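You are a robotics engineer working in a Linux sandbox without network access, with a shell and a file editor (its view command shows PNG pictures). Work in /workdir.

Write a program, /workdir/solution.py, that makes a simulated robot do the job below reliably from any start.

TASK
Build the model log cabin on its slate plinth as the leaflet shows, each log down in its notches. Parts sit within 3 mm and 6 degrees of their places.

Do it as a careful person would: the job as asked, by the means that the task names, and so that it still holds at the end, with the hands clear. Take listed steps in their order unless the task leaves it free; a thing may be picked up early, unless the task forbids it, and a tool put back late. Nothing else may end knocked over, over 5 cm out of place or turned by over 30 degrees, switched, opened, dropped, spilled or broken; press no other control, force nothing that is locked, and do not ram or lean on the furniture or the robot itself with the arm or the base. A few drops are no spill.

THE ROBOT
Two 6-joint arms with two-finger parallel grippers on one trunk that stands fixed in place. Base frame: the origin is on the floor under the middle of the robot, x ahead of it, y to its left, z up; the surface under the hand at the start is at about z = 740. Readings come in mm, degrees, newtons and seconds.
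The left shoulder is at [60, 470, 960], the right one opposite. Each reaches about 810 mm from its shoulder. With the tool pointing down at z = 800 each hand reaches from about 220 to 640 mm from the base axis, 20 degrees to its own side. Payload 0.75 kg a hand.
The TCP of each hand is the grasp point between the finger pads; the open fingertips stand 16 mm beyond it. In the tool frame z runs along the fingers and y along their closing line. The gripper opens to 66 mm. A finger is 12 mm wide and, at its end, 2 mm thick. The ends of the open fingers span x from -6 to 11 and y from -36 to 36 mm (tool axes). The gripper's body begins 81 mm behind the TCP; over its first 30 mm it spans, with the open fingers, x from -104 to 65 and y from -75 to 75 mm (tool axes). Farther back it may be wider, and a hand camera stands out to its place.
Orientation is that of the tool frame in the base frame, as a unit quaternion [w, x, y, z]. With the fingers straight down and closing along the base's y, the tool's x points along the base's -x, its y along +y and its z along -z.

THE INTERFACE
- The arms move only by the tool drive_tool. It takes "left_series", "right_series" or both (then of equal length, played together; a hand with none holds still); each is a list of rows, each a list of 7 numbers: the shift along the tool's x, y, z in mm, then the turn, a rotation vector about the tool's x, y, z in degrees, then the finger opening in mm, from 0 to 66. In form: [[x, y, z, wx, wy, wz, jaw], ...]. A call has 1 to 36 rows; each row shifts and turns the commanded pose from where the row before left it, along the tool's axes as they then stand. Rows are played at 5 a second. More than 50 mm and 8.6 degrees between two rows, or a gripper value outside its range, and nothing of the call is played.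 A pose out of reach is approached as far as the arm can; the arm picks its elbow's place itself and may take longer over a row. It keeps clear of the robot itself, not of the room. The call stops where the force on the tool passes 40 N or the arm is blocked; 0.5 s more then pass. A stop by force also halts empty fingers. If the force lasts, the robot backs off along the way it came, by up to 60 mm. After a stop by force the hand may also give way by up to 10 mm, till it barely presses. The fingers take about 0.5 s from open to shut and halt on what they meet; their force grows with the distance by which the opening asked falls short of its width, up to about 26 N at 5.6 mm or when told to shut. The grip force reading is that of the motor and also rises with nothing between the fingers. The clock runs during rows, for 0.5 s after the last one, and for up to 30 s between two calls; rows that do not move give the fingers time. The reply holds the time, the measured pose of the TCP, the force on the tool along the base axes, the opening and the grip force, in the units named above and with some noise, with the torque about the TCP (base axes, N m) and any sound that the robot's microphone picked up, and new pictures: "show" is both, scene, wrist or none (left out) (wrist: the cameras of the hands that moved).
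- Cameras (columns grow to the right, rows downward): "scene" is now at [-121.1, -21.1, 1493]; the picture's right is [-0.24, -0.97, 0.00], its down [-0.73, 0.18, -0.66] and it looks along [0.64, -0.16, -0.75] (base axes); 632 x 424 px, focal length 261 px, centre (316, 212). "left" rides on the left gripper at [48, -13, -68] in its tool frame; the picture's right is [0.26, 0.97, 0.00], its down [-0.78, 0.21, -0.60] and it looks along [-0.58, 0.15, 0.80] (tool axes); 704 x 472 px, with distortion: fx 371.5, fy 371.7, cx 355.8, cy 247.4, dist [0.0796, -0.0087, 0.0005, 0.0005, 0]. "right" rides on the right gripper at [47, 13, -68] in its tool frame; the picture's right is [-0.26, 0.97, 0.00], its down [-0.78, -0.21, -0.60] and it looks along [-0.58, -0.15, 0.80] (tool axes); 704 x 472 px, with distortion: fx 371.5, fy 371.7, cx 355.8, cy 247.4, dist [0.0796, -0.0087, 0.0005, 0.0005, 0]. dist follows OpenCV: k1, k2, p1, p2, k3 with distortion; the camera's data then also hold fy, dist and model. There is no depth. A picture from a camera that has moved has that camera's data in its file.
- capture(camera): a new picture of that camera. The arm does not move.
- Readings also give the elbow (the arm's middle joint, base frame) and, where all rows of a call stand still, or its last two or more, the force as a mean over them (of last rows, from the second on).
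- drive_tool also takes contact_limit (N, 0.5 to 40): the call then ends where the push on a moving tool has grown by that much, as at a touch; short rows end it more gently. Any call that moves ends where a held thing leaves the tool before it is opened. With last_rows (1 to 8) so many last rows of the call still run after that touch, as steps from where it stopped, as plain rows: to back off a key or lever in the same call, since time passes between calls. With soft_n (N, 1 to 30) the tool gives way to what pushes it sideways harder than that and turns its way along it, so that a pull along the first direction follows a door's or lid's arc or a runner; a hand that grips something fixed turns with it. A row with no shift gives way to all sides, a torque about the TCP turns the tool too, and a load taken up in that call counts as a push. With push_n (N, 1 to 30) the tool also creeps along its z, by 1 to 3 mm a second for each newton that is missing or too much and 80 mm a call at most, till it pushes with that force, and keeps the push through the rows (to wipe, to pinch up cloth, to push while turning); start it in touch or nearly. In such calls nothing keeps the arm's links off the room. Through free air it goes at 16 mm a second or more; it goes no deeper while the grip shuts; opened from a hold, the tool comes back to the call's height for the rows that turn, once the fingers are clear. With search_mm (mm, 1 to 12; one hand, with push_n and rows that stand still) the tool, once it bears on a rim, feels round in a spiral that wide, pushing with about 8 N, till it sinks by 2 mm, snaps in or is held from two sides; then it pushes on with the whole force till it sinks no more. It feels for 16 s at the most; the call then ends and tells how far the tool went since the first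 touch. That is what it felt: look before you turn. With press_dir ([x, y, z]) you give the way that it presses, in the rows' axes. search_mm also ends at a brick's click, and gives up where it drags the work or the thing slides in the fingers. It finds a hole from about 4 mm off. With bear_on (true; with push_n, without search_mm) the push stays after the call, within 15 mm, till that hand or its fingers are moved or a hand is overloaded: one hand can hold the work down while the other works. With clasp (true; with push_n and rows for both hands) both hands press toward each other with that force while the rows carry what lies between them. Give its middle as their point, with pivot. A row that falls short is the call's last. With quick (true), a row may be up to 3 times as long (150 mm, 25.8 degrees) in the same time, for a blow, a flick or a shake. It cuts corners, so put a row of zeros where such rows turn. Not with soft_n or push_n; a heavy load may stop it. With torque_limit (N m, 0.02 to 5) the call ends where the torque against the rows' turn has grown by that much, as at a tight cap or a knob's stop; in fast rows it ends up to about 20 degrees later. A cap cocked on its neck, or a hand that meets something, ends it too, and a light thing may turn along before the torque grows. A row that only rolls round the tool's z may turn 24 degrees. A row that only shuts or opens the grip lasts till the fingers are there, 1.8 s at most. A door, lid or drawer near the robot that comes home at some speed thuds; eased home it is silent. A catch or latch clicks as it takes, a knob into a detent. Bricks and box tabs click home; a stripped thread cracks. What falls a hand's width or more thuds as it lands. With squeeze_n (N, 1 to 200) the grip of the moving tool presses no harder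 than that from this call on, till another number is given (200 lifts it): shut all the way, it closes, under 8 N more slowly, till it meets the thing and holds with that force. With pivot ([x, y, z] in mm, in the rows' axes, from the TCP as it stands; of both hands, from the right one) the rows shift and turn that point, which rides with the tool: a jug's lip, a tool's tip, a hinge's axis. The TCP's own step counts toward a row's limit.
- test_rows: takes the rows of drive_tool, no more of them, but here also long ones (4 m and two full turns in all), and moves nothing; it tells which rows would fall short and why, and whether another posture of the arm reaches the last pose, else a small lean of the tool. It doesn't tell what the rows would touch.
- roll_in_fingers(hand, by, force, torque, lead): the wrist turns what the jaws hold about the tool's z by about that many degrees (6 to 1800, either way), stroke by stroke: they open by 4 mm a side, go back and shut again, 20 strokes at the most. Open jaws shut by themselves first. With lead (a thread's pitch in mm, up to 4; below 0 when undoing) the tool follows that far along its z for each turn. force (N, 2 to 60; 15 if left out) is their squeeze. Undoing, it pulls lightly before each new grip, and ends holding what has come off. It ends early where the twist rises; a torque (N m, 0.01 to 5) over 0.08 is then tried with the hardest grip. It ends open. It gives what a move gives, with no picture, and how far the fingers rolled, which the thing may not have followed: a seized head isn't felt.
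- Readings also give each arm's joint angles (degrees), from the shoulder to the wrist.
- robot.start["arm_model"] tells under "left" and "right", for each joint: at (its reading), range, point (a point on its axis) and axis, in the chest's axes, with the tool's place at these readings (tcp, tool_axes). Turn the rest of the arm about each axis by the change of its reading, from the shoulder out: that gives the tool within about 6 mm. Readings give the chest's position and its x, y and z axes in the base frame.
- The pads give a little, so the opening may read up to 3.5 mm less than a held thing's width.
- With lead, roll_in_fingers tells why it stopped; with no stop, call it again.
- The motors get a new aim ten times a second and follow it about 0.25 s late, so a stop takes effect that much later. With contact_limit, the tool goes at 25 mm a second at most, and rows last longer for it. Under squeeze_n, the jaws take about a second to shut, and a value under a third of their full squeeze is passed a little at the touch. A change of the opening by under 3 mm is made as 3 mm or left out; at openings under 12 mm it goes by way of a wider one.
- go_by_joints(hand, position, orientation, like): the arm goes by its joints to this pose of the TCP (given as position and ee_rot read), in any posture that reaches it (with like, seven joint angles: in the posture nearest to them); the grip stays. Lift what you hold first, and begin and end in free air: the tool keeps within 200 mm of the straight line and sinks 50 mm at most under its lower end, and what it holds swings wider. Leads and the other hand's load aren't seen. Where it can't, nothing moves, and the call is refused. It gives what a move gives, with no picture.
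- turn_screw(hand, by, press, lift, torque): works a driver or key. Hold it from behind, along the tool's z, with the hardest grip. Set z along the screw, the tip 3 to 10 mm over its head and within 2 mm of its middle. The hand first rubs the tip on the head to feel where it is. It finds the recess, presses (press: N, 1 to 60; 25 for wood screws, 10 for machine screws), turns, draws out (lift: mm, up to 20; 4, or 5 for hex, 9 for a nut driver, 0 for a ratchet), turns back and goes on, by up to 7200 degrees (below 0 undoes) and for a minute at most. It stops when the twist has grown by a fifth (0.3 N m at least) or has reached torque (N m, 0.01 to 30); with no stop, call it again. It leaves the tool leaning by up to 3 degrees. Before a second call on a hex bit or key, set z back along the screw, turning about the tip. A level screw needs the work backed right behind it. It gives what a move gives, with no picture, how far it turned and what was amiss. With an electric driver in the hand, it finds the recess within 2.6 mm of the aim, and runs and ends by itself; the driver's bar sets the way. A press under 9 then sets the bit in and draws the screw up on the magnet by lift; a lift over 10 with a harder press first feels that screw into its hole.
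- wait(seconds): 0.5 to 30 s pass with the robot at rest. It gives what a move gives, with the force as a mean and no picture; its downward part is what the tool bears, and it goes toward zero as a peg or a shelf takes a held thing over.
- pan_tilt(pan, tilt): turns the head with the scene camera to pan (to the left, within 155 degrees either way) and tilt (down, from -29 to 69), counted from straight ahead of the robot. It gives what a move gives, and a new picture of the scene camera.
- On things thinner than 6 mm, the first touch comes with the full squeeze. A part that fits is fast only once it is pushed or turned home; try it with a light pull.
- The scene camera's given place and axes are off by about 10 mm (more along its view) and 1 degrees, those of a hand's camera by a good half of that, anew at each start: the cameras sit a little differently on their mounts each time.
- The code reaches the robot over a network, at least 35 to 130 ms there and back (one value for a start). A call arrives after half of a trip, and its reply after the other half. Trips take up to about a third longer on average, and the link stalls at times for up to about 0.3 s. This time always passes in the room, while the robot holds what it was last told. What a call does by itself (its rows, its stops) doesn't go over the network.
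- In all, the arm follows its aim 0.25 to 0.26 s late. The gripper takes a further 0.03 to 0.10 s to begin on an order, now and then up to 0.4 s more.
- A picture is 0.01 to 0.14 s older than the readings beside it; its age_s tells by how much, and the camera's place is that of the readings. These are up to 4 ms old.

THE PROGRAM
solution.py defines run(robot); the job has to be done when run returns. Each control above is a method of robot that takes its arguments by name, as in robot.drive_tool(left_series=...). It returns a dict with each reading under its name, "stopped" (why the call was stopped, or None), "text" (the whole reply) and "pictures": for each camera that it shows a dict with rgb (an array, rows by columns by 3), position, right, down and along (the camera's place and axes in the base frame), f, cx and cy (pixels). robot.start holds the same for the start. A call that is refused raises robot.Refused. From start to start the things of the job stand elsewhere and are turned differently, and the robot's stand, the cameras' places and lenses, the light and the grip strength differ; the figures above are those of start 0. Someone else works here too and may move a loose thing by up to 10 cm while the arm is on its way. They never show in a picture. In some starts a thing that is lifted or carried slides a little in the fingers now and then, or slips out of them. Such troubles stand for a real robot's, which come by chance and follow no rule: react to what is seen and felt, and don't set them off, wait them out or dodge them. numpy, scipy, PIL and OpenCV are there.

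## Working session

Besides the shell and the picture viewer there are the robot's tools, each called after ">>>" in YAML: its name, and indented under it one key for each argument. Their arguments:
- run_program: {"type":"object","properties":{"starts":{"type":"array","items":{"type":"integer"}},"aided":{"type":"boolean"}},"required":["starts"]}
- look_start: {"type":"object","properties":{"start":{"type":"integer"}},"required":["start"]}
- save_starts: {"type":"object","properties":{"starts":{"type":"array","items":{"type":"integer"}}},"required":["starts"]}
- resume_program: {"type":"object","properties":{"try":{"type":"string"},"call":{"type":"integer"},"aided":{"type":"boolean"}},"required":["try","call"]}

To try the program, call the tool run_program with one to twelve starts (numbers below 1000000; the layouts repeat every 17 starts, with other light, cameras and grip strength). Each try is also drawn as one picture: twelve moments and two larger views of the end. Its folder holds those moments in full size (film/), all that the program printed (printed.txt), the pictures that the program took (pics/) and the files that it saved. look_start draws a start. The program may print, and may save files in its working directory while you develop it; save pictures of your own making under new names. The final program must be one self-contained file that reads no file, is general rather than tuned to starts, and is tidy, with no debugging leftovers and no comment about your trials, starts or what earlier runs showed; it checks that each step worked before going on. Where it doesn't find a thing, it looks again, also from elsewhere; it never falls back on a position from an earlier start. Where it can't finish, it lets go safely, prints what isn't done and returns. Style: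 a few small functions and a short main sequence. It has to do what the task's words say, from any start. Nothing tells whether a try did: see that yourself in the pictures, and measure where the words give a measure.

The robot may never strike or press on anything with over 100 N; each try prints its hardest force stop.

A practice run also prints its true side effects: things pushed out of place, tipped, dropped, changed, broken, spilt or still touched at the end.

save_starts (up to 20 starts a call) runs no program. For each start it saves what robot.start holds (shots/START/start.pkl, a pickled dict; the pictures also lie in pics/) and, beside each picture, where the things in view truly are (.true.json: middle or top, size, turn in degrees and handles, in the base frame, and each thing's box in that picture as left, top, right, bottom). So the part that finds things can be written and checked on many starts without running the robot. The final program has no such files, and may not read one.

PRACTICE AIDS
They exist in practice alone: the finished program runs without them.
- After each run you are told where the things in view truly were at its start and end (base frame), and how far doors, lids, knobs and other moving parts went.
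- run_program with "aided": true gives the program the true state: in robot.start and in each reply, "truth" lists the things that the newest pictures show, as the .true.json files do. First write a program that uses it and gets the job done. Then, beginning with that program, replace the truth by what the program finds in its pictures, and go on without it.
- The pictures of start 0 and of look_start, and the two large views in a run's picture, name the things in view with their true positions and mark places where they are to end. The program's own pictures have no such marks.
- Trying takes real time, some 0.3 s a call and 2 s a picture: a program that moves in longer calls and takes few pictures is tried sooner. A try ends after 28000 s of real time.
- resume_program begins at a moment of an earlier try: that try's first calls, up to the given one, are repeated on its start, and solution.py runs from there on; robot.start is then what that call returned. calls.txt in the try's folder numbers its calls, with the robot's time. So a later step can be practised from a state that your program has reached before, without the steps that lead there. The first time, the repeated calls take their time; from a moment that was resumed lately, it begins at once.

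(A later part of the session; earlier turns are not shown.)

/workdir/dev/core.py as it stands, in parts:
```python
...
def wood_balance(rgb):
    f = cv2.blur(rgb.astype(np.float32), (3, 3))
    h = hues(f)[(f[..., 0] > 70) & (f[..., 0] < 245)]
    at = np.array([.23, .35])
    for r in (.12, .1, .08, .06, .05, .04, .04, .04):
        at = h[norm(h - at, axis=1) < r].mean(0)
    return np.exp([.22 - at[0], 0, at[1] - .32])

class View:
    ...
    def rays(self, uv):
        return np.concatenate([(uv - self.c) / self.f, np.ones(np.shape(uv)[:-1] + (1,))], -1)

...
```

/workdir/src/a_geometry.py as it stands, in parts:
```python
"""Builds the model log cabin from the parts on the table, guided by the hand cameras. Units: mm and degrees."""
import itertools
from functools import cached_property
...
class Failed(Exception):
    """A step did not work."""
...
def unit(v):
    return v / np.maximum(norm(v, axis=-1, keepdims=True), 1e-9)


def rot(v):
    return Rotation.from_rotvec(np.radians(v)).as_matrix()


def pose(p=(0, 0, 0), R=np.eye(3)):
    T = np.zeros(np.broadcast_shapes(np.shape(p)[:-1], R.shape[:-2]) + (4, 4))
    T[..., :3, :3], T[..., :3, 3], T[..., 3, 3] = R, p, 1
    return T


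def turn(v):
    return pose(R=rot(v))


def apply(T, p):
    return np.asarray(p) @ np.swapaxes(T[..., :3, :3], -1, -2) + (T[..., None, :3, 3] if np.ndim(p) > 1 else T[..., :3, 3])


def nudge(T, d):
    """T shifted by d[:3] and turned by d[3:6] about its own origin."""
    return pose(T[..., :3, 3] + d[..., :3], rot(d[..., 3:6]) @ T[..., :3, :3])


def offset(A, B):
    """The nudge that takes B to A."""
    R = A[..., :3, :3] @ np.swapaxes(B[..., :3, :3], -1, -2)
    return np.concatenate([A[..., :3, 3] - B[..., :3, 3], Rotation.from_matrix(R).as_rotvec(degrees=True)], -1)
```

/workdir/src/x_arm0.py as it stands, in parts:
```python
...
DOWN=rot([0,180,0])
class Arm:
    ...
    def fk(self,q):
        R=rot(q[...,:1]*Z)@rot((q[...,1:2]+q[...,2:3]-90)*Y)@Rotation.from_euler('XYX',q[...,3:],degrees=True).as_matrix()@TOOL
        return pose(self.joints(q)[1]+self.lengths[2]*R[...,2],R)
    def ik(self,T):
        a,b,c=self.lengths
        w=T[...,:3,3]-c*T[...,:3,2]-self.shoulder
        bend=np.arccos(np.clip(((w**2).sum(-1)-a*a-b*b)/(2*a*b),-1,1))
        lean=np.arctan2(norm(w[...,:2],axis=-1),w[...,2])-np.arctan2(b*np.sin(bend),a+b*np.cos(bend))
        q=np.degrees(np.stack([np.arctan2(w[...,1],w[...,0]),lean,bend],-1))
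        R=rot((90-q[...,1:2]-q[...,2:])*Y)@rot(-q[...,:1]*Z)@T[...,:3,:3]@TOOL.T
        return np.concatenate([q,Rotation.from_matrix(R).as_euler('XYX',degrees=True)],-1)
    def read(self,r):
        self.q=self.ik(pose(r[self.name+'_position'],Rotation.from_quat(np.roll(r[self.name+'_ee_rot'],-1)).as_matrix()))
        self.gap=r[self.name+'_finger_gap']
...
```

```bash
cd /workdir && cat runs/008_start0/out.txt
```

```text
[430, -200, 880] [] rms [0.29 0.37 0.54] d [ 0.    0.06  0.05 -0.   -0.11 -0.  ]
    [ 0.22  0.03  0.    0.05  0.    0.16  0.    0.14  0.05  0.05  0.01  0.06 -0.    0.04  0.01]
    [-0.08  0.14  0.   -0.01  0.   -0.06  0.    0.16 -0.01  0.17  0.01  0.28  0.02  0.07 -0.02]
    [ 0.01 -0.32  0.   -0.18  0.   -0.1   0.   -0.19 -0.14 -0.22 -0.02 -0.34 -0.02 -0.1   0.01]
[430, -200, 880] [0.4] rms [0.34 0.23 0.37] d [ 0.    0.06  0.05 -0.   -0.11 -0.  ]
    [ 0.21  0.01  0.1   0.12  0.06  0.1   0.03 -0.01 -0.    0.07  0.02  0.09 -0.02  0.13  0.04]
    [ 0.07 -0.08 -0.01  0.    0.02  0.07 -0.03  0.2   0.    0.21 -0.04  0.12  0.08 -0.12  0.06]
    [-0.02 -0.23  0.01 -0.13 -0.08 -0.16  0.   -0.19 -0.11 -0.18  0.02 -0.21 -0.06 -0.01 -0.1 ]
[430, -200, 880] [0.8] rms [0.44 0.35 0.65] d [ 0.    0.06  0.05 -0.   -0.11 -0.  ]
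    [ 0.14 -0.01  0.04 -0.09  0.05 -0.02 -0.01  0.17  0.   -0.08  0.03  0.05  0.08  0.04  0.09]
    [ 0.06  0.41 -0.07  0.19 -0.09  0.03  0.18 -0.1   0.04  0.22 -0.03  0.34  0.05  0.01 -0.08]
    [ 0.06 -0.62  0.09 -0.46  0.14 -0.12 -0.17 -0.07 -0.15 -0.14  0.   -0.28 -0.03 -0.01  0.13]
[430, -200, 880] [0.4, -0.4, 0.4] rms [0.38 0.3  0.57] d [ 0.    0.06  0.05 -0.   -0.11 -0.  ]
    [-0.05  0.18  0.09  0.04  0.03  0.03  0.04  0.    0.24 -0.02  0.11  0.02  0.    0.2  -0.  ]
    [ 0.09  0.05  0.01  0.04  0.01  0.03  0.12  0.   -0.14  0.35  0.13 -0.02  0.    0.15  0.02]
    [-0.14 -0.12 -0.11 -0.08 -0.26 -0.06 -0.31  0.    0.04 -0.22 -0.24 -0.01  0.   -0.35 -0.02]
[430, -200, 880] [1, -1, 1] rms [0.36 0.37 0.77] d [ 0.    0.06  0.05 -0.   -0.11 -0.  ]
    [ 0.09  0.02  0.    0.22  0.19  0.01  0.04  0.15 -0.03  0.   -0.    0.14  0.26 -0.09  0.06]
    [ 0.13  0.09  0.19 -0.01 -0.06  0.2  -0.01 -0.04  0.05 -0.    0.   -0.02  0.09  0.29  0.01]
    [-0.21 -0.37 -0.19  0.   -0.12 -0.31  0.18  0.08 -0.32  0.   -0.    0.03 -0.39  0.1  -0.58]
[430, -200, 880] [3] rms [0.41 0.34 0.68] d [ 0.    0.06  0.05 -0.   -0.11 -0.  ]
    [ 0.19  0.09  0.3   0.03 -0.04  0.03  0.03  0.18  0.    0.03  0.15 -0.05  0.05 -0.01 -0.06]
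    [ 0.05  0.1  -0.04 -0.03 -0.    0.13 -0.05  0.03  0.16 -0.04 -0.    0.39 -0.06  0.14  0.15]
    [-0.31  0.13 -0.   -0.47  0.21 -0.36  0.17 -0.1  -0.06 -0.09 -0.08 -0.52  0.12 -0.28 -0.11]
[510, -130, 880] [] rms [0.31 0.22 0.45] d [ 0.    0.02  0.09  0.   -0.11 -0.  ]
    [ 0.02 -0.12 -0.02  0.    0.12  0.02 -0.04  0.    0.07 -0.01  0.05 -0.02  0.   -0.03  0.04]
    [-0.04  0.23  0.04  0.   -0.22 -0.04 -0.08  0.   -0.13  0.01  0.16  0.04  0.    0.05 -0.08]
    [ 0.02 -0.37 -0.02  0.   -0.    0.02 -0.18  0.    0.06 -0.31 -0.21 -0.02  0.   -0.02  0.04]
[510, -130, 880] [0.4] rms [0.46 0.46 1.14] d [ 0.    0.02  0.09  0.   -0.11 -0.  ]
    [-0.06  0.04  0.12  0.06  0.4   0.01  0.05  0.03 -0.14  0.    0.01  0.05  0.03  0.22  0.  ]
    [ 0.12 -0.16 -0.2  -0.15 -0.54  0.    0.08  0.59  0.46  0.   -0.08 -0.09 -0.12 -0.24  0.  ]
    [-0.22  0.28  0.04 -0.06  0.28 -0.01 -0.39 -0.36 -0.28  0.    0.02  0.04 -0.06  0.17  0.  ]
[510, -130, 880] [0.8] rms [0.26 0.44 1.48] d [ 0.    0.02  0.09  0.   -0.11 -0.  ]
    [-0.01  0.02 -0.    0.04 -0.1   0.09  0.03  0.05 -0.1   0.06 -0.01  0.    0.   -0.11  0.15]
    [ 0.59  0.42  0.11 -0.06  0.76  0.22 -0.01 -0.09 -0.01  0.39  0.33  0.    0.    0.22 -0.31]
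    [-0.54 -0.29  0.09 -0.11 -0.58 -0.31 -0.12  0.04  0.21 -0.55 -0.21  0.    0.   -0.1   0.38]
[510, -130, 880] [0.4, -0.4, 0.4] rms [0.57 0.57 2.38] d [ 0.    0.02  0.09  0.   -0.11 -0.  ]
    [ 0.07 -0.07  0.    0.07  0.04 -0.05 -0.07  0.14 -0.05 -0.   -0.26  0.19 -0.01 -0.03  0.06]
    [ 0.1   0.29  0.    0.24  0.17  0.09  0.09  0.66  0.37 -0.42 -0.66 -0.2   0.66  0.06  0.38]
    [-0.17 -0.37  0.   -0.17 -0.11 -0.04 -0.17 -0.75 -0.21  0.46  0.62 -0.46 -0.48 -0.03 -0.23]
[510, -130, 880] [1, -1, 1] rms [0.64 0.45 1.47] d [ 0.    0.02  0.09  0.   -0.11 -0.  ]
    [-0.13  0.05  0.12  0.12 -0.14 -0.03  0.2  -0.13  0.05 -0.    0.    0.03 -0.13  0.16 -0.23]
    [-0.05 -0.12  0.44  0.3  -0.01  0.11  0.08  0.45  0.08  0.17  0.09 -0.19  0.24 -0.52  0.92]
    [-0.09  0.13 -0.52 -0.43  0.14 -0.08 -0.39  0.19 -0.64  0.35 -0.24  0.01 -0.22  0.04 -0.58]
[510, -130, 880] [3] rms [0.68 0.52 1.71] d [ 0.    0.02  0.09  0.   -0.11 -0.  ]
    [ 0.14  0.09 -0.01  0.1  -0.12  0.15 -0.09 -0.02 -0.01 -0.02 -0.01  0.05 -0.02  0.03  0.09]
    [ 0.32  0.07 -0.1  -0.02  0.27 -0.19  0.59 -1.06  1.27 -0.14  0.17 -0.56  0.04  0.1   0.56]
    [-0.21 -0.11  0.59 -0.44 -0.15  0.1  -0.42  0.72 -1.2   0.56 -0.46  0.36 -0.32 -0.15 -0.5 ]
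```

```bash
cd /workdir; cat > dev/t13.py <<'E'
import sys;sys.path.insert(0,'/workdir')
exec(open('/workdir/src/a_geometry.py').read()+open('/workdir/src/x_arm0.py').read())
import types
np.set_printoptions(suppress=True,linewidth=200,precision=2)
st=pickle.load(open('/workdir/shots/0/start.pkl','rb'));a=Arm(types.SimpleNamespace(start=st),'right')
rng=np.random.default_rng(0);N=400
p=np.c_[rng.uniform(330,500,N),rng.uniform(-340,-130,N),rng.uniform(775,870,N)]
R=rot(rng.uniform(-60,120,(N,1))*Z)@rot(rng.choice([0,0,15,-15],(N,1))*Y)@DOWN
ok=a.ik(pose(p+40*Z,R))[:,2]>40;p=p[ok];R=R[ok];N=len(p)
play=np.array([.4,.6,.45,.25,.2,.25])*rng.uniform(.6,1.5,(N,6));bias=rng.normal(0,.25,(N,6))
def sim(zs,g,thr,kick,sub):
    r=np.random.default_rng(1);n=np.zeros((N,6))
    G=pose(p+zs[0]*Z,R);aim=a.ik(G);way=r.choice([-1,1],(N,6));q=aim-way*play+bias;out=[]
    for z in zs[1:]:
        G2=pose(p+z*Z,R);ff=a.ik(G2)-a.ik(G);err=a.ik(G)-q
        if sub:
            T=a.fk(q);J=np.stack([offset(a.fk(q+.01*e),T)*100 for e in np.eye(6)],-1);W=np.array([1,1,.3,.3,.3,1])
            c=np.where(np.abs(err)>.3,0,[sub,sub/2,sub/2,0,0,0]);A=J*W[:,None]
            err=np.linalg.solve(A.transpose(0,2,1)@A+c[:,None]**2*np.eye(6),A.transpose(0,2,1)@(W*offset(G,T))[...,None])[...,0]
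        big=np.abs(err)>thr*np.array([1,2,2,2,2,4])
        d=ff+err*np.where(np.abs(err)>2.5*thr*np.array([1,2,2,2,2,4]),1,g)
        turn_=(d*way<0)&(np.abs(ff+err)>thr*np.array([1,2,2,2,2,4]))
        way=np.where(turn_,-way,way);aim=aim+d+turn_*way*kick*np.array([.8,1.2,.9,.5,.4,.5])
        n=.6*n+.8*r.normal(0,[.35,.35,.35,.05,.05,.05],(N,6));u=a.ik(nudge(a.fk(aim),n))+bias
        q2=np.clip(q,u-play,u+play);way=np.where(np.abs(q2-q)>.08,np.sign(q2-q),way);q=q2;G=G2
        e=offset(a.fk(q),G);out.append(np.sqrt((e[:,:2]**2).mean()))
    return np.array(out),np.percentile(norm(e[:,:2],axis=1),[50,90,99]),e[:,2:].std(0)
for g in(.4,.7,1):
  for thr,kick in((.1,0),(.1,.5),(.07,.7),(.15,.7)):
    for sub in(0,5): print(g,thr,kick,sub,*sim([40,25,15,11,9,7,5],g,thr,kick,sub))
E
python dev/t13.py
```

```text
0.4 0.1 0 0 [1.74 1.84 0.91 0.72 0.63 0.57] [0.54 1.1  2.65] [0.53 0.08 0.1  0.09]
0.4 0.1 0 5 [1.76 1.7  0.86 0.56 0.52 0.43] [0.4  0.88 2.15] [0.57 0.22 0.2  0.08]
0.4 0.1 0.5 0 [1.29 1.19 0.75 0.56 0.49 0.43] [0.5  0.88 1.6 ] [0.44 0.06 0.08 0.08]
0.4 0.1 0.5 5 [1.27 1.14 0.61 0.44 0.37 0.34] [0.36 0.72 1.17] [0.51 0.22 0.19 0.08]
0.4 0.07 0.7 0 [1.01 0.87 0.52 0.45 0.4  0.39] [0.45 0.81 1.26] [0.4  0.06 0.07 0.08]
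0.4 0.07 0.7 5 [0.99 0.79 0.42 0.37 0.32 0.33] [0.34 0.64 1.31] [0.48 0.22 0.19 0.08]
0.4 0.15 0.7 0 [1.35 1.05 0.75 0.56 0.46 0.42] [0.48 0.87 1.59] [0.46 0.06 0.08 0.09]
0.4 0.15 0.7 5 [1.32 1.04 0.65 0.49 0.39 0.35] [0.35 0.78 1.29] [0.58 0.23 0.21 0.08]
0.7 0.1 0 0 [1.69 1.8  0.82 0.61 0.51 0.45] [0.51 0.92 1.7 ] [0.46 0.07 0.08 0.09]
0.7 0.1 0 5 [1.75 1.69 0.77 0.48 0.38 0.37] [0.31 0.71 1.53] [0.47 0.22 0.2  0.08]
0.7 0.1 0.5 0 [1.21 1.03 0.58 0.46 0.4  0.41] [0.49 0.86 1.41] [0.43 0.06 0.08 0.09]
0.7 0.1 0.5 5 [1.21 1.   0.46 0.31 0.29 0.3 ] [0.3  0.64 1.1 ] [0.41 0.22 0.19 0.08]
0.7 0.07 0.7 0 [0.96 0.76 0.43 0.38 0.37 0.38] [0.46 0.79 1.29] [0.4  0.06 0.07 0.09]
0.7 0.07 0.7 5 [0.96 0.72 0.33 0.3  0.27 0.29] [0.28 0.61 1.19] [0.4  0.22 0.19 0.08]
0.7 0.15 0.7 0 [1.02 0.76 0.5  0.45 0.42 0.44] [0.48 0.92 1.58] [0.44 0.07 0.08 0.09]
0.7 0.15 0.7 5 [1.02 0.79 0.39 0.33 0.3  0.31] [0.31 0.67 1.18] [0.41 0.22 0.2  0.08]
1 0.1 0 0 [1.69 1.8  0.79 0.54 0.48 0.46] [0.51 0.94 1.62] [0.48 0.07 0.09 0.09]
1 0.1 0 5 [1.77 1.67 0.73 0.42 0.35 0.34] [0.29 0.66 1.72] [0.42 0.22 0.2  0.07]
1 0.1 0.5 0 [1.22 0.96 0.52 0.43 0.42 0.44] [0.5  0.9  1.52] [0.47 0.07 0.09 0.09]
1 0.1 0.5 5 [1.24 0.94 0.4  0.31 0.29 0.29] [0.29 0.63 1.14] [0.39 0.23 0.19 0.08]
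1 0.07 0.7 0 [0.96 0.73 0.41 0.4  0.39 0.41] [0.46 0.82 1.52] [0.44 0.07 0.09 0.08]
1 0.07 0.7 5 [0.96 0.7  0.31 0.29 0.26 0.28] [0.29 0.59 0.97] [0.4  0.22 0.19 0.08]
1 0.15 0.7 0 [0.99 0.75 0.46 0.46 0.46 0.48] [0.51 0.9  1.57] [0.48 0.08 0.09 0.09]
1 0.15 0.7 5 [0.99 0.74 0.36 0.32 0.29 0.3 ] [0.29 0.66 1.27] [0.39 0.23 0.19 0.07]
```

```bash
cd /workdir/src && df -h /workdir | tail -1; ls ../runs/007_start0/pics | head -20; cat > b_parts.py <<'E'


# ---------------------------------------------------------------- the kit

TABLE, TRAY_TOP = 740., 749.3
WOOD, TRAY, LOG, SLATE, WHITE, PAPER, GREY, PALE, RED, GREEN, GOLD, BLUE, BLACK, MASK = range(14)
# For each paint: log(red / green), log(green / blue), the spread of these, and its usual brightness.
PAINT = np.array([[.22, .32, .06, 150], [.17, .26, .06, 130], [.48, .33, .09, 130], [-.05, .03, .05, 105],
                  [.02, .03, .05, 200], [.02, .01, .05, 210], [-.02, -.04, .05, 100], [-.02, -.02, .05, 130],
                  [.72, .17, .13, 90], [-.3, .25, .1, 85], [.2, 1., .3, 140], [-.4, -.55, .25, 80],
                  [.02, .03, .15, 35], [.02, .03, .15, 35]], np.float32)
PAD = np.array([3.3, 0, 9.])  # where a part sits between the fingers, in the tool frame


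class Shape:
    """A union of painted convex pieces, each given by its corners."""

    def __init__(self, pieces):
        self.pieces = [(paint, ConvexHull(corners)) for paint, corners in pieces]
        self.paints = np.array([paint for paint, _ in pieces])
        self.corners = np.vstack([corners for _, corners in pieces])
        self.low, self.high = self.corners.min(0), self.corners.max(0)
        self.faces = [h.equations[np.unique(h.equations.round(3) + 0., axis=0, return_index=True)[1]]
                      for _, h in self.pieces]
        self.starts = np.cumsum([0] + [len(f) for f in self.faces[:-1]])
        self.planes = np.vstack(self.faces).astype(np.float32)

    def distances(self, p):
        """How far the points lie outside each piece."""
        return np.maximum.reduceat(p @ self.planes[:, :3].T + self.planes[:, 3], self.starts, 1)

    def paint_at(self, p):
        d = self.distances(p)
        return np.where(d.min(1) < 1e-3, self.paints[d.argmin(1)], -1)

    @cached_property
    def edges(self):
        """Points along the edges that can show, and the edges' directions there."""
        points, ways = [], []
        for (_, hull), faces in zip(self.pieces, self.faces):
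            on = np.abs(hull.points @ faces[:, :3].T + faces[:, 3]) < 1e-3
            for i, j in zip(*np.nonzero(np.triu(on.T.astype(int) @ on, 1) > 1)):
                a, b = max(itertools.combinations(hull.points[on[:, i] & on[:, j]], 2), key=lambda e: norm(e[0] - e[1]))
                n = int(min(norm(b - a) / 2 + .4, 12 + norm(b - a) / 8))
                points += [a + (b - a) * (s + .5) / n for s in range(n)]
                ways += [unit(b - a)] * n
        points, ways = np.array(points), np.array(ways)
        side = .2 * unit(np.cross(ways, [.31, .57, .76]))
        ring = np.array([self.paint_at(points + np.cos(t) * side + np.sin(t) * np.cross(ways, side))
                         for t in np.arange(24) * np.pi / 12])
        air = (ring < 0).sum(0)
        shows = (air > 0) & ((air != 12) | (np.where(ring < 0, 99, ring).min(0) != ring.max(0)))
        return points[shows], ways[shows]

    @cached_property
    def skin(self):
        """Points spread over the surface in random order, with their normals and paints."""
        rng = np.random.default_rng(0)
        corners = np.vstack([h.points[h.simplices] for _, h in self.pieces])
        normals = np.vstack([h.equations[:, :3] for _, h in self.pieces])
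        paints = np.concatenate([[paint] * len(h.simplices) for paint, h in self.pieces])
        area = norm(np.cross(corners[:, 1] - corners[:, 0], corners[:, 2] - corners[:, 0]), axis=1)
        share = area / np.sqrt(np.bincount(paints, area)[paints]) * (paints != MASK)
        k = rng.choice(len(area), 4000, p=share / share.sum())
        points = np.einsum('nk,nkc->nc', rng.dirichlet([.7] * 3, len(k)), corners[k])
        bare = np.flatnonzero(self.paint_at(points + .3 * normals[k]) < 0)[:600]
        return points[bare], normals[k[bare]], paints[k[bare]]

    def cast(self, T, rays):
        """Depth, paint and normal of the first surface on each ray; T is the pose in the camera's frame."""
        normals = (self.planes[:, :3] @ T[:3, :3].T).astype(np.float32)
        slope = rays.astype(np.float32) @ normals.T + np.float32(1e-12)
        t = (normals @ T[:3, 3] - self.planes[:, 3]).astype(np.float32) / slope
        front = np.where(slope < 0, t, -np.inf)
        enter = np.maximum.reduceat(front, self.starts, 1)
        leave = np.minimum.reduceat(np.where(slope < 0, np.inf, t), self.starts, 1)
        enter[(enter > leave) | (enter < 0)] = np.inf
        depth = enter.min(1)
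        return depth, self.paints[enter.argmin(1)], normals[(front == depth[:, None]).argmax(1)]


class Kind(Shape):
    """A sort of thing: how many there are, the paint it is spotted by, the ways it can rest (as turns), the turns that
    leave it looking the same, how it can be gripped, and how deep it goes into its seat."""

    def __init__(self, name, count, paint, pieces, rests=(), alike=(), grips=(), entry=0):
        super().__init__(pieces)
        self.name, self.count, self.paint, self.grips, self.entry = name, count, paint, grips, entry
        self.rests, self.alike = rot([0 * Z, *rests]), turn([0 * Z, *alike])


Grip = namedtuple('Grip', 'tool squared width cost spare')


def grips(points, width, leans, about=(0, 0, 0), cants=(0,), cost=0., spare=False):
    """Tool poses in a part's frame: from above and closing along y, then turned by about. The tool leans about its
    closing line and cants across it. A spare grip leaves room for the other hand to take the part."""
    def tool(point, lean, cant, spin):
        return pose(point, rot(about) @ rot(lean * Y) @ rot(cant * X) @ rot(spin * Z) @ rot(180 * Y)) @ pose(-PAD)
    return [Grip(tool(point, lean, cant, spin), tool(point, lean, 0, spin), width, cost + abs(cant) / 4, spare)
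            for point in points for lean in leans for cant in cants for spin in (0, 180)]


def box(x, y, z):
    return np.array(list(itertools.product(*[v if np.ndim(v) else (-v, v) for v in (x, y, z)])), float)


def lathe(radii, heights):
    return np.array([(r * np.cos(t), r * np.sin(t), z) for r, z in np.broadcast(radii, heights)
                     for t in np.arange(12) * np.pi / 6])


def frame(paint, outer, inner, z, at=(0, 0, 0)):
    walls = box(outer[0], (inner[1], outer[1]), z), box((inner[0], outer[0]), inner[1], z)
    return [(paint, wall * [s, s, 1] + at) for wall in walls for s in (1, -1)]


def between_notches(half, notch):
    return (-half, -notch - 10.6), (10.6 - notch, notch - 10.6), (notch + 10.6, half)


def log(half, notch, at=(0, 0, 0)):
    ribs = [np.vstack([box(x, 8.85, [s * 5.]), box(x, 4.5, [s * 9.35])])
            for x in between_notches(half, notch) for s in (1, -1)]
    return [(LOG, piece + at) for piece in [np.vstack([box(half, 9.85, 4), box(half, 8.85, 5)]), *ribs]]


def log_kind(name, count, half, notch):
    holds = [grip for x in (0, notch - 21, 21 - notch) for roll in (0, 45, 90, 135)
             for grip in grips([x * X], 18.7 if roll == 90 else 19.7, range(-30, 31, 15), roll * X, range(-16, 17, 8),
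                               cost=3. * (x != 0), spare=x != 0)]
    return Kind(name, count, LOG, log(half, notch), [45 * X, 90 * X, 135 * X], [180 * X, 180 * Y, 180 * Z], holds, 9)


def gable():
    feet = [box(x, 9.65, (0, 4.3)) for x in between_notches(62.5, 40.15)]
    side = np.vstack([box([10.8], 9.65, (4.3, 44.7)), box([62.5], 9.65, (4.3, 13.5))])
    return [(LOG, piece) for piece in [box(10.8, 9.65, (4.3, 28.9)), side, side * [-1, 1, 1], *feet]]


def roof():
    side = np.vstack([box(90.2, [0], (43.9, 47.9)), box(90.2, [70.2], [4.3]), box(90.2, [68.5], [0])])
    return [(GREY, side), (GREY, side * [1, -1, 1]), (RED, box((-90, 31.8), 5.7, (43.9, 62.8))),
            (PALE, box(11.5, 11.5, (38, 48.9)) + 52 * X), *frame(PALE, (16.1, 16.1), (11.5, 11.5), (38, 60.8), 52 * X)]


def flagpole():
    bands = (WHITE, 0, 92.1), (GOLD, 92.1, 103.7), (BLUE, 103.7, 116.3), (WHITE, 116.3, 124)
    ball = np.radians(range(-75, 76, 30))
    return [(paint, lathe(4.15, z)) for paint, *z in bands] + [(GOLD, lathe(4.9 * np.cos(ball), 126.9 + 4.9 * np.sin(ball)))]


def plinth():
    return [(SLATE, box(120, (-107.2, 82.6), (3.5, 16.2))), *log(80, 58, (0, 40.15, SILL)), *log(80, 58, (0, -40.15, SILL)),
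            (WHITE, lathe(11.2, (16.2, 34.8)) + SOCKET), (BLACK, lathe(4.4, (34, 34.82)) + SOCKET),
            *frame(WHITE, (21.5, 7.7), (17.5, 3.5), (16.2, 26.6), SLOT), (WHITE, box(21.4, (-80.6, -66.4), (16.2, 21.6)))]


def finger(side, gap=0):
    def section(z, back, strut):
        middle, half, face = 3.61 - .077 * (16 - z), 4.8 + .282 * (16 - z), .1 * (15 - z)
        return box((middle + strut * half, middle + strut * (half - 9.6)), (face, back), [z])
    struts = [(BLACK, np.vstack([section(z, back, s) for z, back in ((15.64, 2.1), (-29.85, 21.75), (-42, 26.2))]))
              for s in (1, -1)]
    knuckle = np.vstack([box((-x, x), (2, 28), [z]) for x, z in ((21, -36), (30, -46), (34, -55), (34, -66), (28, -82))])
    return [(paint, (piece + gap / 2 * Y) * [1, side, 1]) for paint, piece in [*struts, (MASK, knuckle)]]


# The plinth's frame lies on the table under the middle of the cabin; the door faces -y.
SILL, COURSE, SOCKET, SLOT = 16.65, 10., np.array([-97.1, -84.4, 0]), np.array([0, -58.7, 0])
PLINTH = Kind('plinth', 1, SLATE, plinth())
LEAFLET = Kind('leaflet', 1, PAPER, [(PAPER, np.vstack([box((0, 3), 210, [0]), box((90, 93), 210, [285])])),
                                     (MASK, np.vstack([box((3, 130), 205, [0]), box([93], 205, [280])]))])
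BOARD = Kind('tray', 2, TRAY, [(TRAY, box(160, 146, (0, TRAY_TOP - TABLE)))])
LONG = log_kind('long log', 7, 80, 58)
SHORT = log_kind('short log', 6, 62.5, 40.15)
GABLE = Kind('gable', 2, LOG, gable(), [90 * X], [180 * Z], entry=9,
             grips=grips([19 * Z], 19.3, range(-30, 31, 15))
             + grips([(32, 0, 17), (-32, 0, 17)], 19.3, range(0, 360, 30), cost=2, spare=True)
             + grips([14.5 * Z], 28.9, (0,), 90 * X, cost=2, spare=True))
ROOF = Kind('roof', 1, RED, roof(), entry=20, grips=grips([(2, 0, 54)], 11.4, range(-30, 31, 15)))
DOOR = Kind('door', 1, GREEN, [(GREEN, box(16.7, 2.86, (0, 57.5))), (WHITE, box(9.3, 2.9, (35, 51)))], [90 * X], [180 * Z],
            entry=11, grips=grips([48 * Z], 33.4, range(-60, 61, 10), 90 * Z, spare=True)
            + grips([50 * Z], 5.7, range(-60, 61, 20), spare=True)
            + grips([12 * Z], 5.7, range(90, 271, 30), cost=2, spare=True))
CHIMNEY = Kind('chimney', 1, RED, [(RED, box(10.9, 10.9, (0, 43.5))), (WHITE, box(13, 13, (43.5, 47)))], [87 * X],
               [a * Z for a in (90, 180, 270)], entry=12,
               grips=grips([44 * Z], 26, range(-75, 76, 15), spare=True)
               + grips([10 * Z], 21.8, range(90, 271, 30), cost=2, spare=True))
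FLAGPOLE = Kind('flagpole', 1, BLUE, flagpole(), [90 * X], [a * Z for a in range(20, 360, 20)], entry=19,
                grips=grips([70 * Z, 108 * Z], 8.2, range(0, 136, 15), spare=True))
STANDS = {DOOR: Kind('door holder', 0, WOOD, frame(MASK, (22.8, 8.7), (19, 5), (0, 10.2))),
          FLAGPOLE: Kind('pole holder', 0, WOOD, frame(MASK, (14, 14), (5, 5), (0, 19.5)))}
KINDS = [PLINTH, LEAFLET, ROOF, CHIMNEY, DOOR, FLAGPOLE, GABLE, LONG, SHORT, BOARD]
FINGERS = {side: Shape(finger(side)) for side in (1, -1)}
PALM = Shape([(MASK, box(38, 75, (-112, -81))), (MASK, box((-104, 65), 32, (-230, -81)))])


def leaflet_steps():
    """The parts in the leaflet's order, each with its pose in the plinth's frame."""
    steps = []
    for course in (1, 3, 5):
        steps += [(SHORT, pose((x, 0, SILL + course * COURSE), rot(90 * Z))) for x in (58, -58)]
        steps += [(LONG, pose((0, y, SILL + (course + 1) * COURSE))) for y in (40.15, -40.15)]
    eaves = SILL + 6 * COURSE + .7
    return steps + [(DOOR, pose(SLOT + 16.2 * Z)), *[(GABLE, pose((x, 0, eaves), rot(90 * Z))) for x in (58, -58)],
                    (LONG, pose((eaves + 33.9) * Z)), (ROOF, pose((eaves + 7.4) * Z)),
                    (CHIMNEY, pose((52, 0, eaves + 56.3))), (FLAGPOLE, pose(SOCKET + 16.2 * Z))]
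E
sed -i 's/^import itertools$/import itertools\nfrom collections import namedtuple/' a_geometry.py
cat > c_arm.py <<'E'


# ---------------------------------------------------------------- the arms

LOWEST, HIGHEST = np.array([-170, -60, 18, -165, 12, -168]), np.array([170, 76, 160, 165, 120, 168])
BACKLASH = np.array([.5, .7, .5, .25, .12, .25])  # what a joint's aim must move before the joint turns back
FINE = np.array([.1, .2, .2, .2, .2, .4])  # smaller errors are not worth turning a joint back for
BODY = np.array([(x, y, -99, 23) for x in (-20, 20) for y in range(-58, 59, 29)]
                + [(50, -8, -76, 24), (50, 8, -76, 24), (-50, 0, -112, 35), (-78, 0, -108, 35), (-70, 0, -140, 35),
                   (0, 0, -135, 48), (0, 0, -170, 48), (0, 0, -205, 45)])


def hand_balls(gap):
    """Balls (x, y, z, radius) in the tool frame that cover the hand."""
    balls = []
    for back in (1.2, 4, 8, 13, 20, 29, 40, 54, 70, 86):
        radius, half = min(1.05 + .215 * back, 14), 5.5 + .282 * back
        balls += [(3.3 - .05 * back + x * (half - .8 * radius), y * (gap / 2 + radius), 16 - back, radius)
                  for x in (-1, 0, 1) for y in (-1, 1)]
    return np.vstack([balls, BODY])


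def strain(q):
    """What a posture costs: more near full stretch or a straight wrist, infinite beyond the joints' ranges."""
    cost = (np.maximum(55 - q[..., 2], 0) / 15) ** 2 + (np.maximum(30 - q[..., 4], 0) / 15) ** 2 + (q[..., 5] / 160) ** 6
    return np.where(((q > LOWEST) & (q < HIGHEST)).all(-1), cost, np.inf)


class Arm:
    """One arm. q holds the joint angles as read and aim as commanded; error is what the pictures have taught about
    the arm's base, the zeros of its joints and the camera's mount."""

    def __init__(self, robot, name):
        self.robot, self.name = robot, name
        model = robot.start['arm_model'][name]
        points = np.vstack([np.array(model['point'])[[1, 3, 5]], model['tcp']])
        self.shoulder = points[0] + robot.start['chest position']
        self.lengths = norm(np.diff(points, axis=0), axis=1)
        self.error, self.trim = np.zeros(18), np.eye(4)
        self.load = self.hold = self.grip = None
        self.jaw, self.way = 66., np.zeros(6)
        self.read(robot.start)
        self.aim, self.goal = self.q, self.pose
        self.mount = inv(self.pose) @ camera_pose(robot.start['pictures'][name])
        self.balance = wood_balance([robot.start['pictures'][name]])
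        self.home = self.ik(pose((340, .68 * self.shoulder[1], 980), rot(180 * Y)))

    def elbow_and_wrist(self, q):
        a = np.radians(q)[..., None]
        out = np.cos(a[..., 0, :]) * X + np.sin(a[..., 0, :]) * Y
        upper, fore = (np.sin(t) * out + np.cos(t) * Z for t in (a[..., 1, :], a[..., 1, :] + a[..., 2, :]))
        elbow = self.shoulder + self.lengths[0] * upper
        return elbow, elbow + self.lengths[1] * fore

    def fk(self, q):
        wrist = Rotation.from_euler('XYX', q[..., 3:], degrees=True).as_matrix()
        R = rot(q[..., :1] * Z) @ rot((q[..., 1:2] + q[..., 2:3] - 90) * Y) @ wrist @ rot(90 * Y)
        return pose(self.elbow_and_wrist(q)[1] + self.lengths[2] * R[..., 2], R)

    def ik(self, T):
        upper, fore, hand = self.lengths
        w = T[..., :3, 3] - hand * T[..., :3, 2] - self.shoulder
        bend = np.arccos(np.clip(((w ** 2).sum(-1) - upper ** 2 - fore ** 2) / (2 * upper * fore), -1, 1))
        lean = np.arctan2(norm(w[..., :2], axis=-1), w[..., 2]) - np.arctan2(fore * np.sin(bend), upper + fore * np.cos(bend))
        q = np.degrees(np.stack([np.arctan2(w[..., 1], w[..., 0]), lean, bend], -1))
        R = rot((90 - q[..., 1:2] - q[..., 2:]) * Y) @ rot(-q[..., :1] * Z) @ T[..., :3, :3] @ rot(-90 * Y)
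        wrist = [np.arctan2(R[..., 1, 0], -R[..., 2, 0]), np.arccos(np.clip(R[..., 0, 0], -1, 1)),
                 np.arctan2(R[..., 0, 1], R[..., 0, 2])]
        return np.concatenate([q, np.degrees(np.stack(wrist, -1))], -1)

    def base(self, error):
        return nudge(pose(self.shoulder), error) @ pose(-self.shoulder)

    def camera(self, q, error):
        return self.base(error) @ self.fk(q + error[..., 6:12]) @ nudge(np.eye(4), error[..., 12:]) @ self.mount

    def tool(self, q):
        """Where the tool truly is at these readings."""
        return self.trim @ self.base(self.error) @ self.fk(q + self.error[6:12])

    def solve(self, T):
        """The readings at which the tool truly is at T."""
        return self.ik(inv(self.trim @ self.base(self.error)) @ T) - self.error[6:12]

    @property
    def pose(self):
        return self.tool(self.q)

    def balls(self, q, gap, loaded=False):
        """Centres, for each posture, and radii of balls that cover the hand, the forearm and maybe the load."""
        hand = hand_balls(gap)
        if loaded and self.load:
            hand = np.vstack([hand, np.c_[apply(self.hold, self.load.kind.skin[0][:150]), np.full(150, 2)]])
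        forearm = np.linspace(*self.elbow_and_wrist(q), 7, axis=-2)[..., 1:-1, :]
        return np.concatenate([apply(self.tool(q), hand[:, :3]), forearm], -2), np.r_[hand[:, 3], [40] * 5]

    def read(self, reply):
        facing = Rotation.from_quat(np.roll(reply[self.name + '_ee_rot'], -1)).as_matrix()
        self.q = self.ik(pose(reply[self.name + '_position'], facing))
        self.gap = reply[self.name + '_finger_gap']
        if self.load:
            self.load.T = self.pose @ self.hold

    def ramp(self, postures, stride=40):
        """Steps, each short enough for one row, from the present aim through these postures."""
        path = []
        for a, b in zip([self.aim, *postures], postures):
            T = self.fk(np.linspace(a, b, 11))
            step = 10 * norm(offset(T[1:], T[:-1]).reshape(-1, 2, 3), axis=2).max(0)
            path += list(np.linspace(a, b, 2 + int(max(step[0] / stride, step[1] / 8, np.abs(b - a).max() / 10)))[1:])
        return path

    def rows(self, path):
        T = self.fk(np.array([self.aim, *path]))
        steps = offset(inv(T[:-1]) @ T[1:], np.eye(4)).round(5)
        return {self.name + '_series': np.c_[steps, np.full(len(path), self.jaw)].tolist()}

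    def play(self, path):
        """Drives along a path of postures."""
        for first in range(0, len(path), 36):
            leg, before = path[first:first + 36], self.q
            reply = self.robot.drive_tool(**self.rows(leg))
            self.read(reply)
            moved = self.q - before if len(leg) < 5 else leg[-1] - leg[-4]
            self.way = np.where(np.abs(moved) > .08, np.sign(moved), self.way)
            self.aim = self.q if reply['stopped'] else leg[-1]
            if reply['stopped']:
                raise Failed(f'the {self.name} arm stopped: {reply["stopped"]}')

    def move(self, postures, stride=40):
        self.play(self.ramp(postures, stride) + [postures[-1]])
        self.goal = self.tool(postures[-1])

    def set_jaw(self, gap):
        self.jaw = float(np.clip(gap, 0, 66))
        self.play([self.aim] * 2)

    def allows(self, postures):
        """Whether the robot would go through these postures without meeting itself."""
        path = self.ramp(postures)
        return not any('fall short' in key for key in self.robot.test_rows(**self.rows(path[::-len(path) // 30][::-1])))

    def creep(self, goal, point=PAD):
        """One short step to the goal that also makes up for what friction has left undone, as far as possible with
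        the wrist. Returns how far the given point of the tool then is off."""
        here = self.pose @ pose(point)
        weight = np.array([1, 1, .3, .3, .3, 1])
        slopes = offset(self.tool(self.q + .01 * np.eye(6)) @ pose(point), here) * 100 * weight
        stiff = np.where(np.abs(self.solve(self.goal) - self.q) > .3, .01, [25, 6, 6, .01, .01, .01])
        undone = np.linalg.solve(slopes @ slopes.T + np.diag(stiff), slopes @ (weight * offset(self.goal @ pose(point), here)))
        onward = self.solve(goal) - self.solve(self.goal)
        step = onward + undone * np.where(np.abs(undone) > 2.5 * FINE, .9, .6)
        back = (step * self.way < 0) & (np.abs(onward + undone) > FINE)
        self.way = np.where(back, -self.way, self.way)
        self.goal = goal
        self.play(self.ramp([self.aim + step + back * self.way * BACKLASH], 12))
        return offset(self.pose @ pose(point), goal @ pose(point))
E
```

```text
/dev/vda        252G  1.7G   80G   3% /
000_left.json
000_left.png
000_right.json
000_right.png
000_scene.json
000_scene.png
024_right.json
024_right.png
024_scene.json
024_scene.png
029_right.json
029_right.png
029_scene.json
029_scene.png
032_right.json
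032_right.png
032_scene.json
032_scene.png
038_right.json
038_right.png
```

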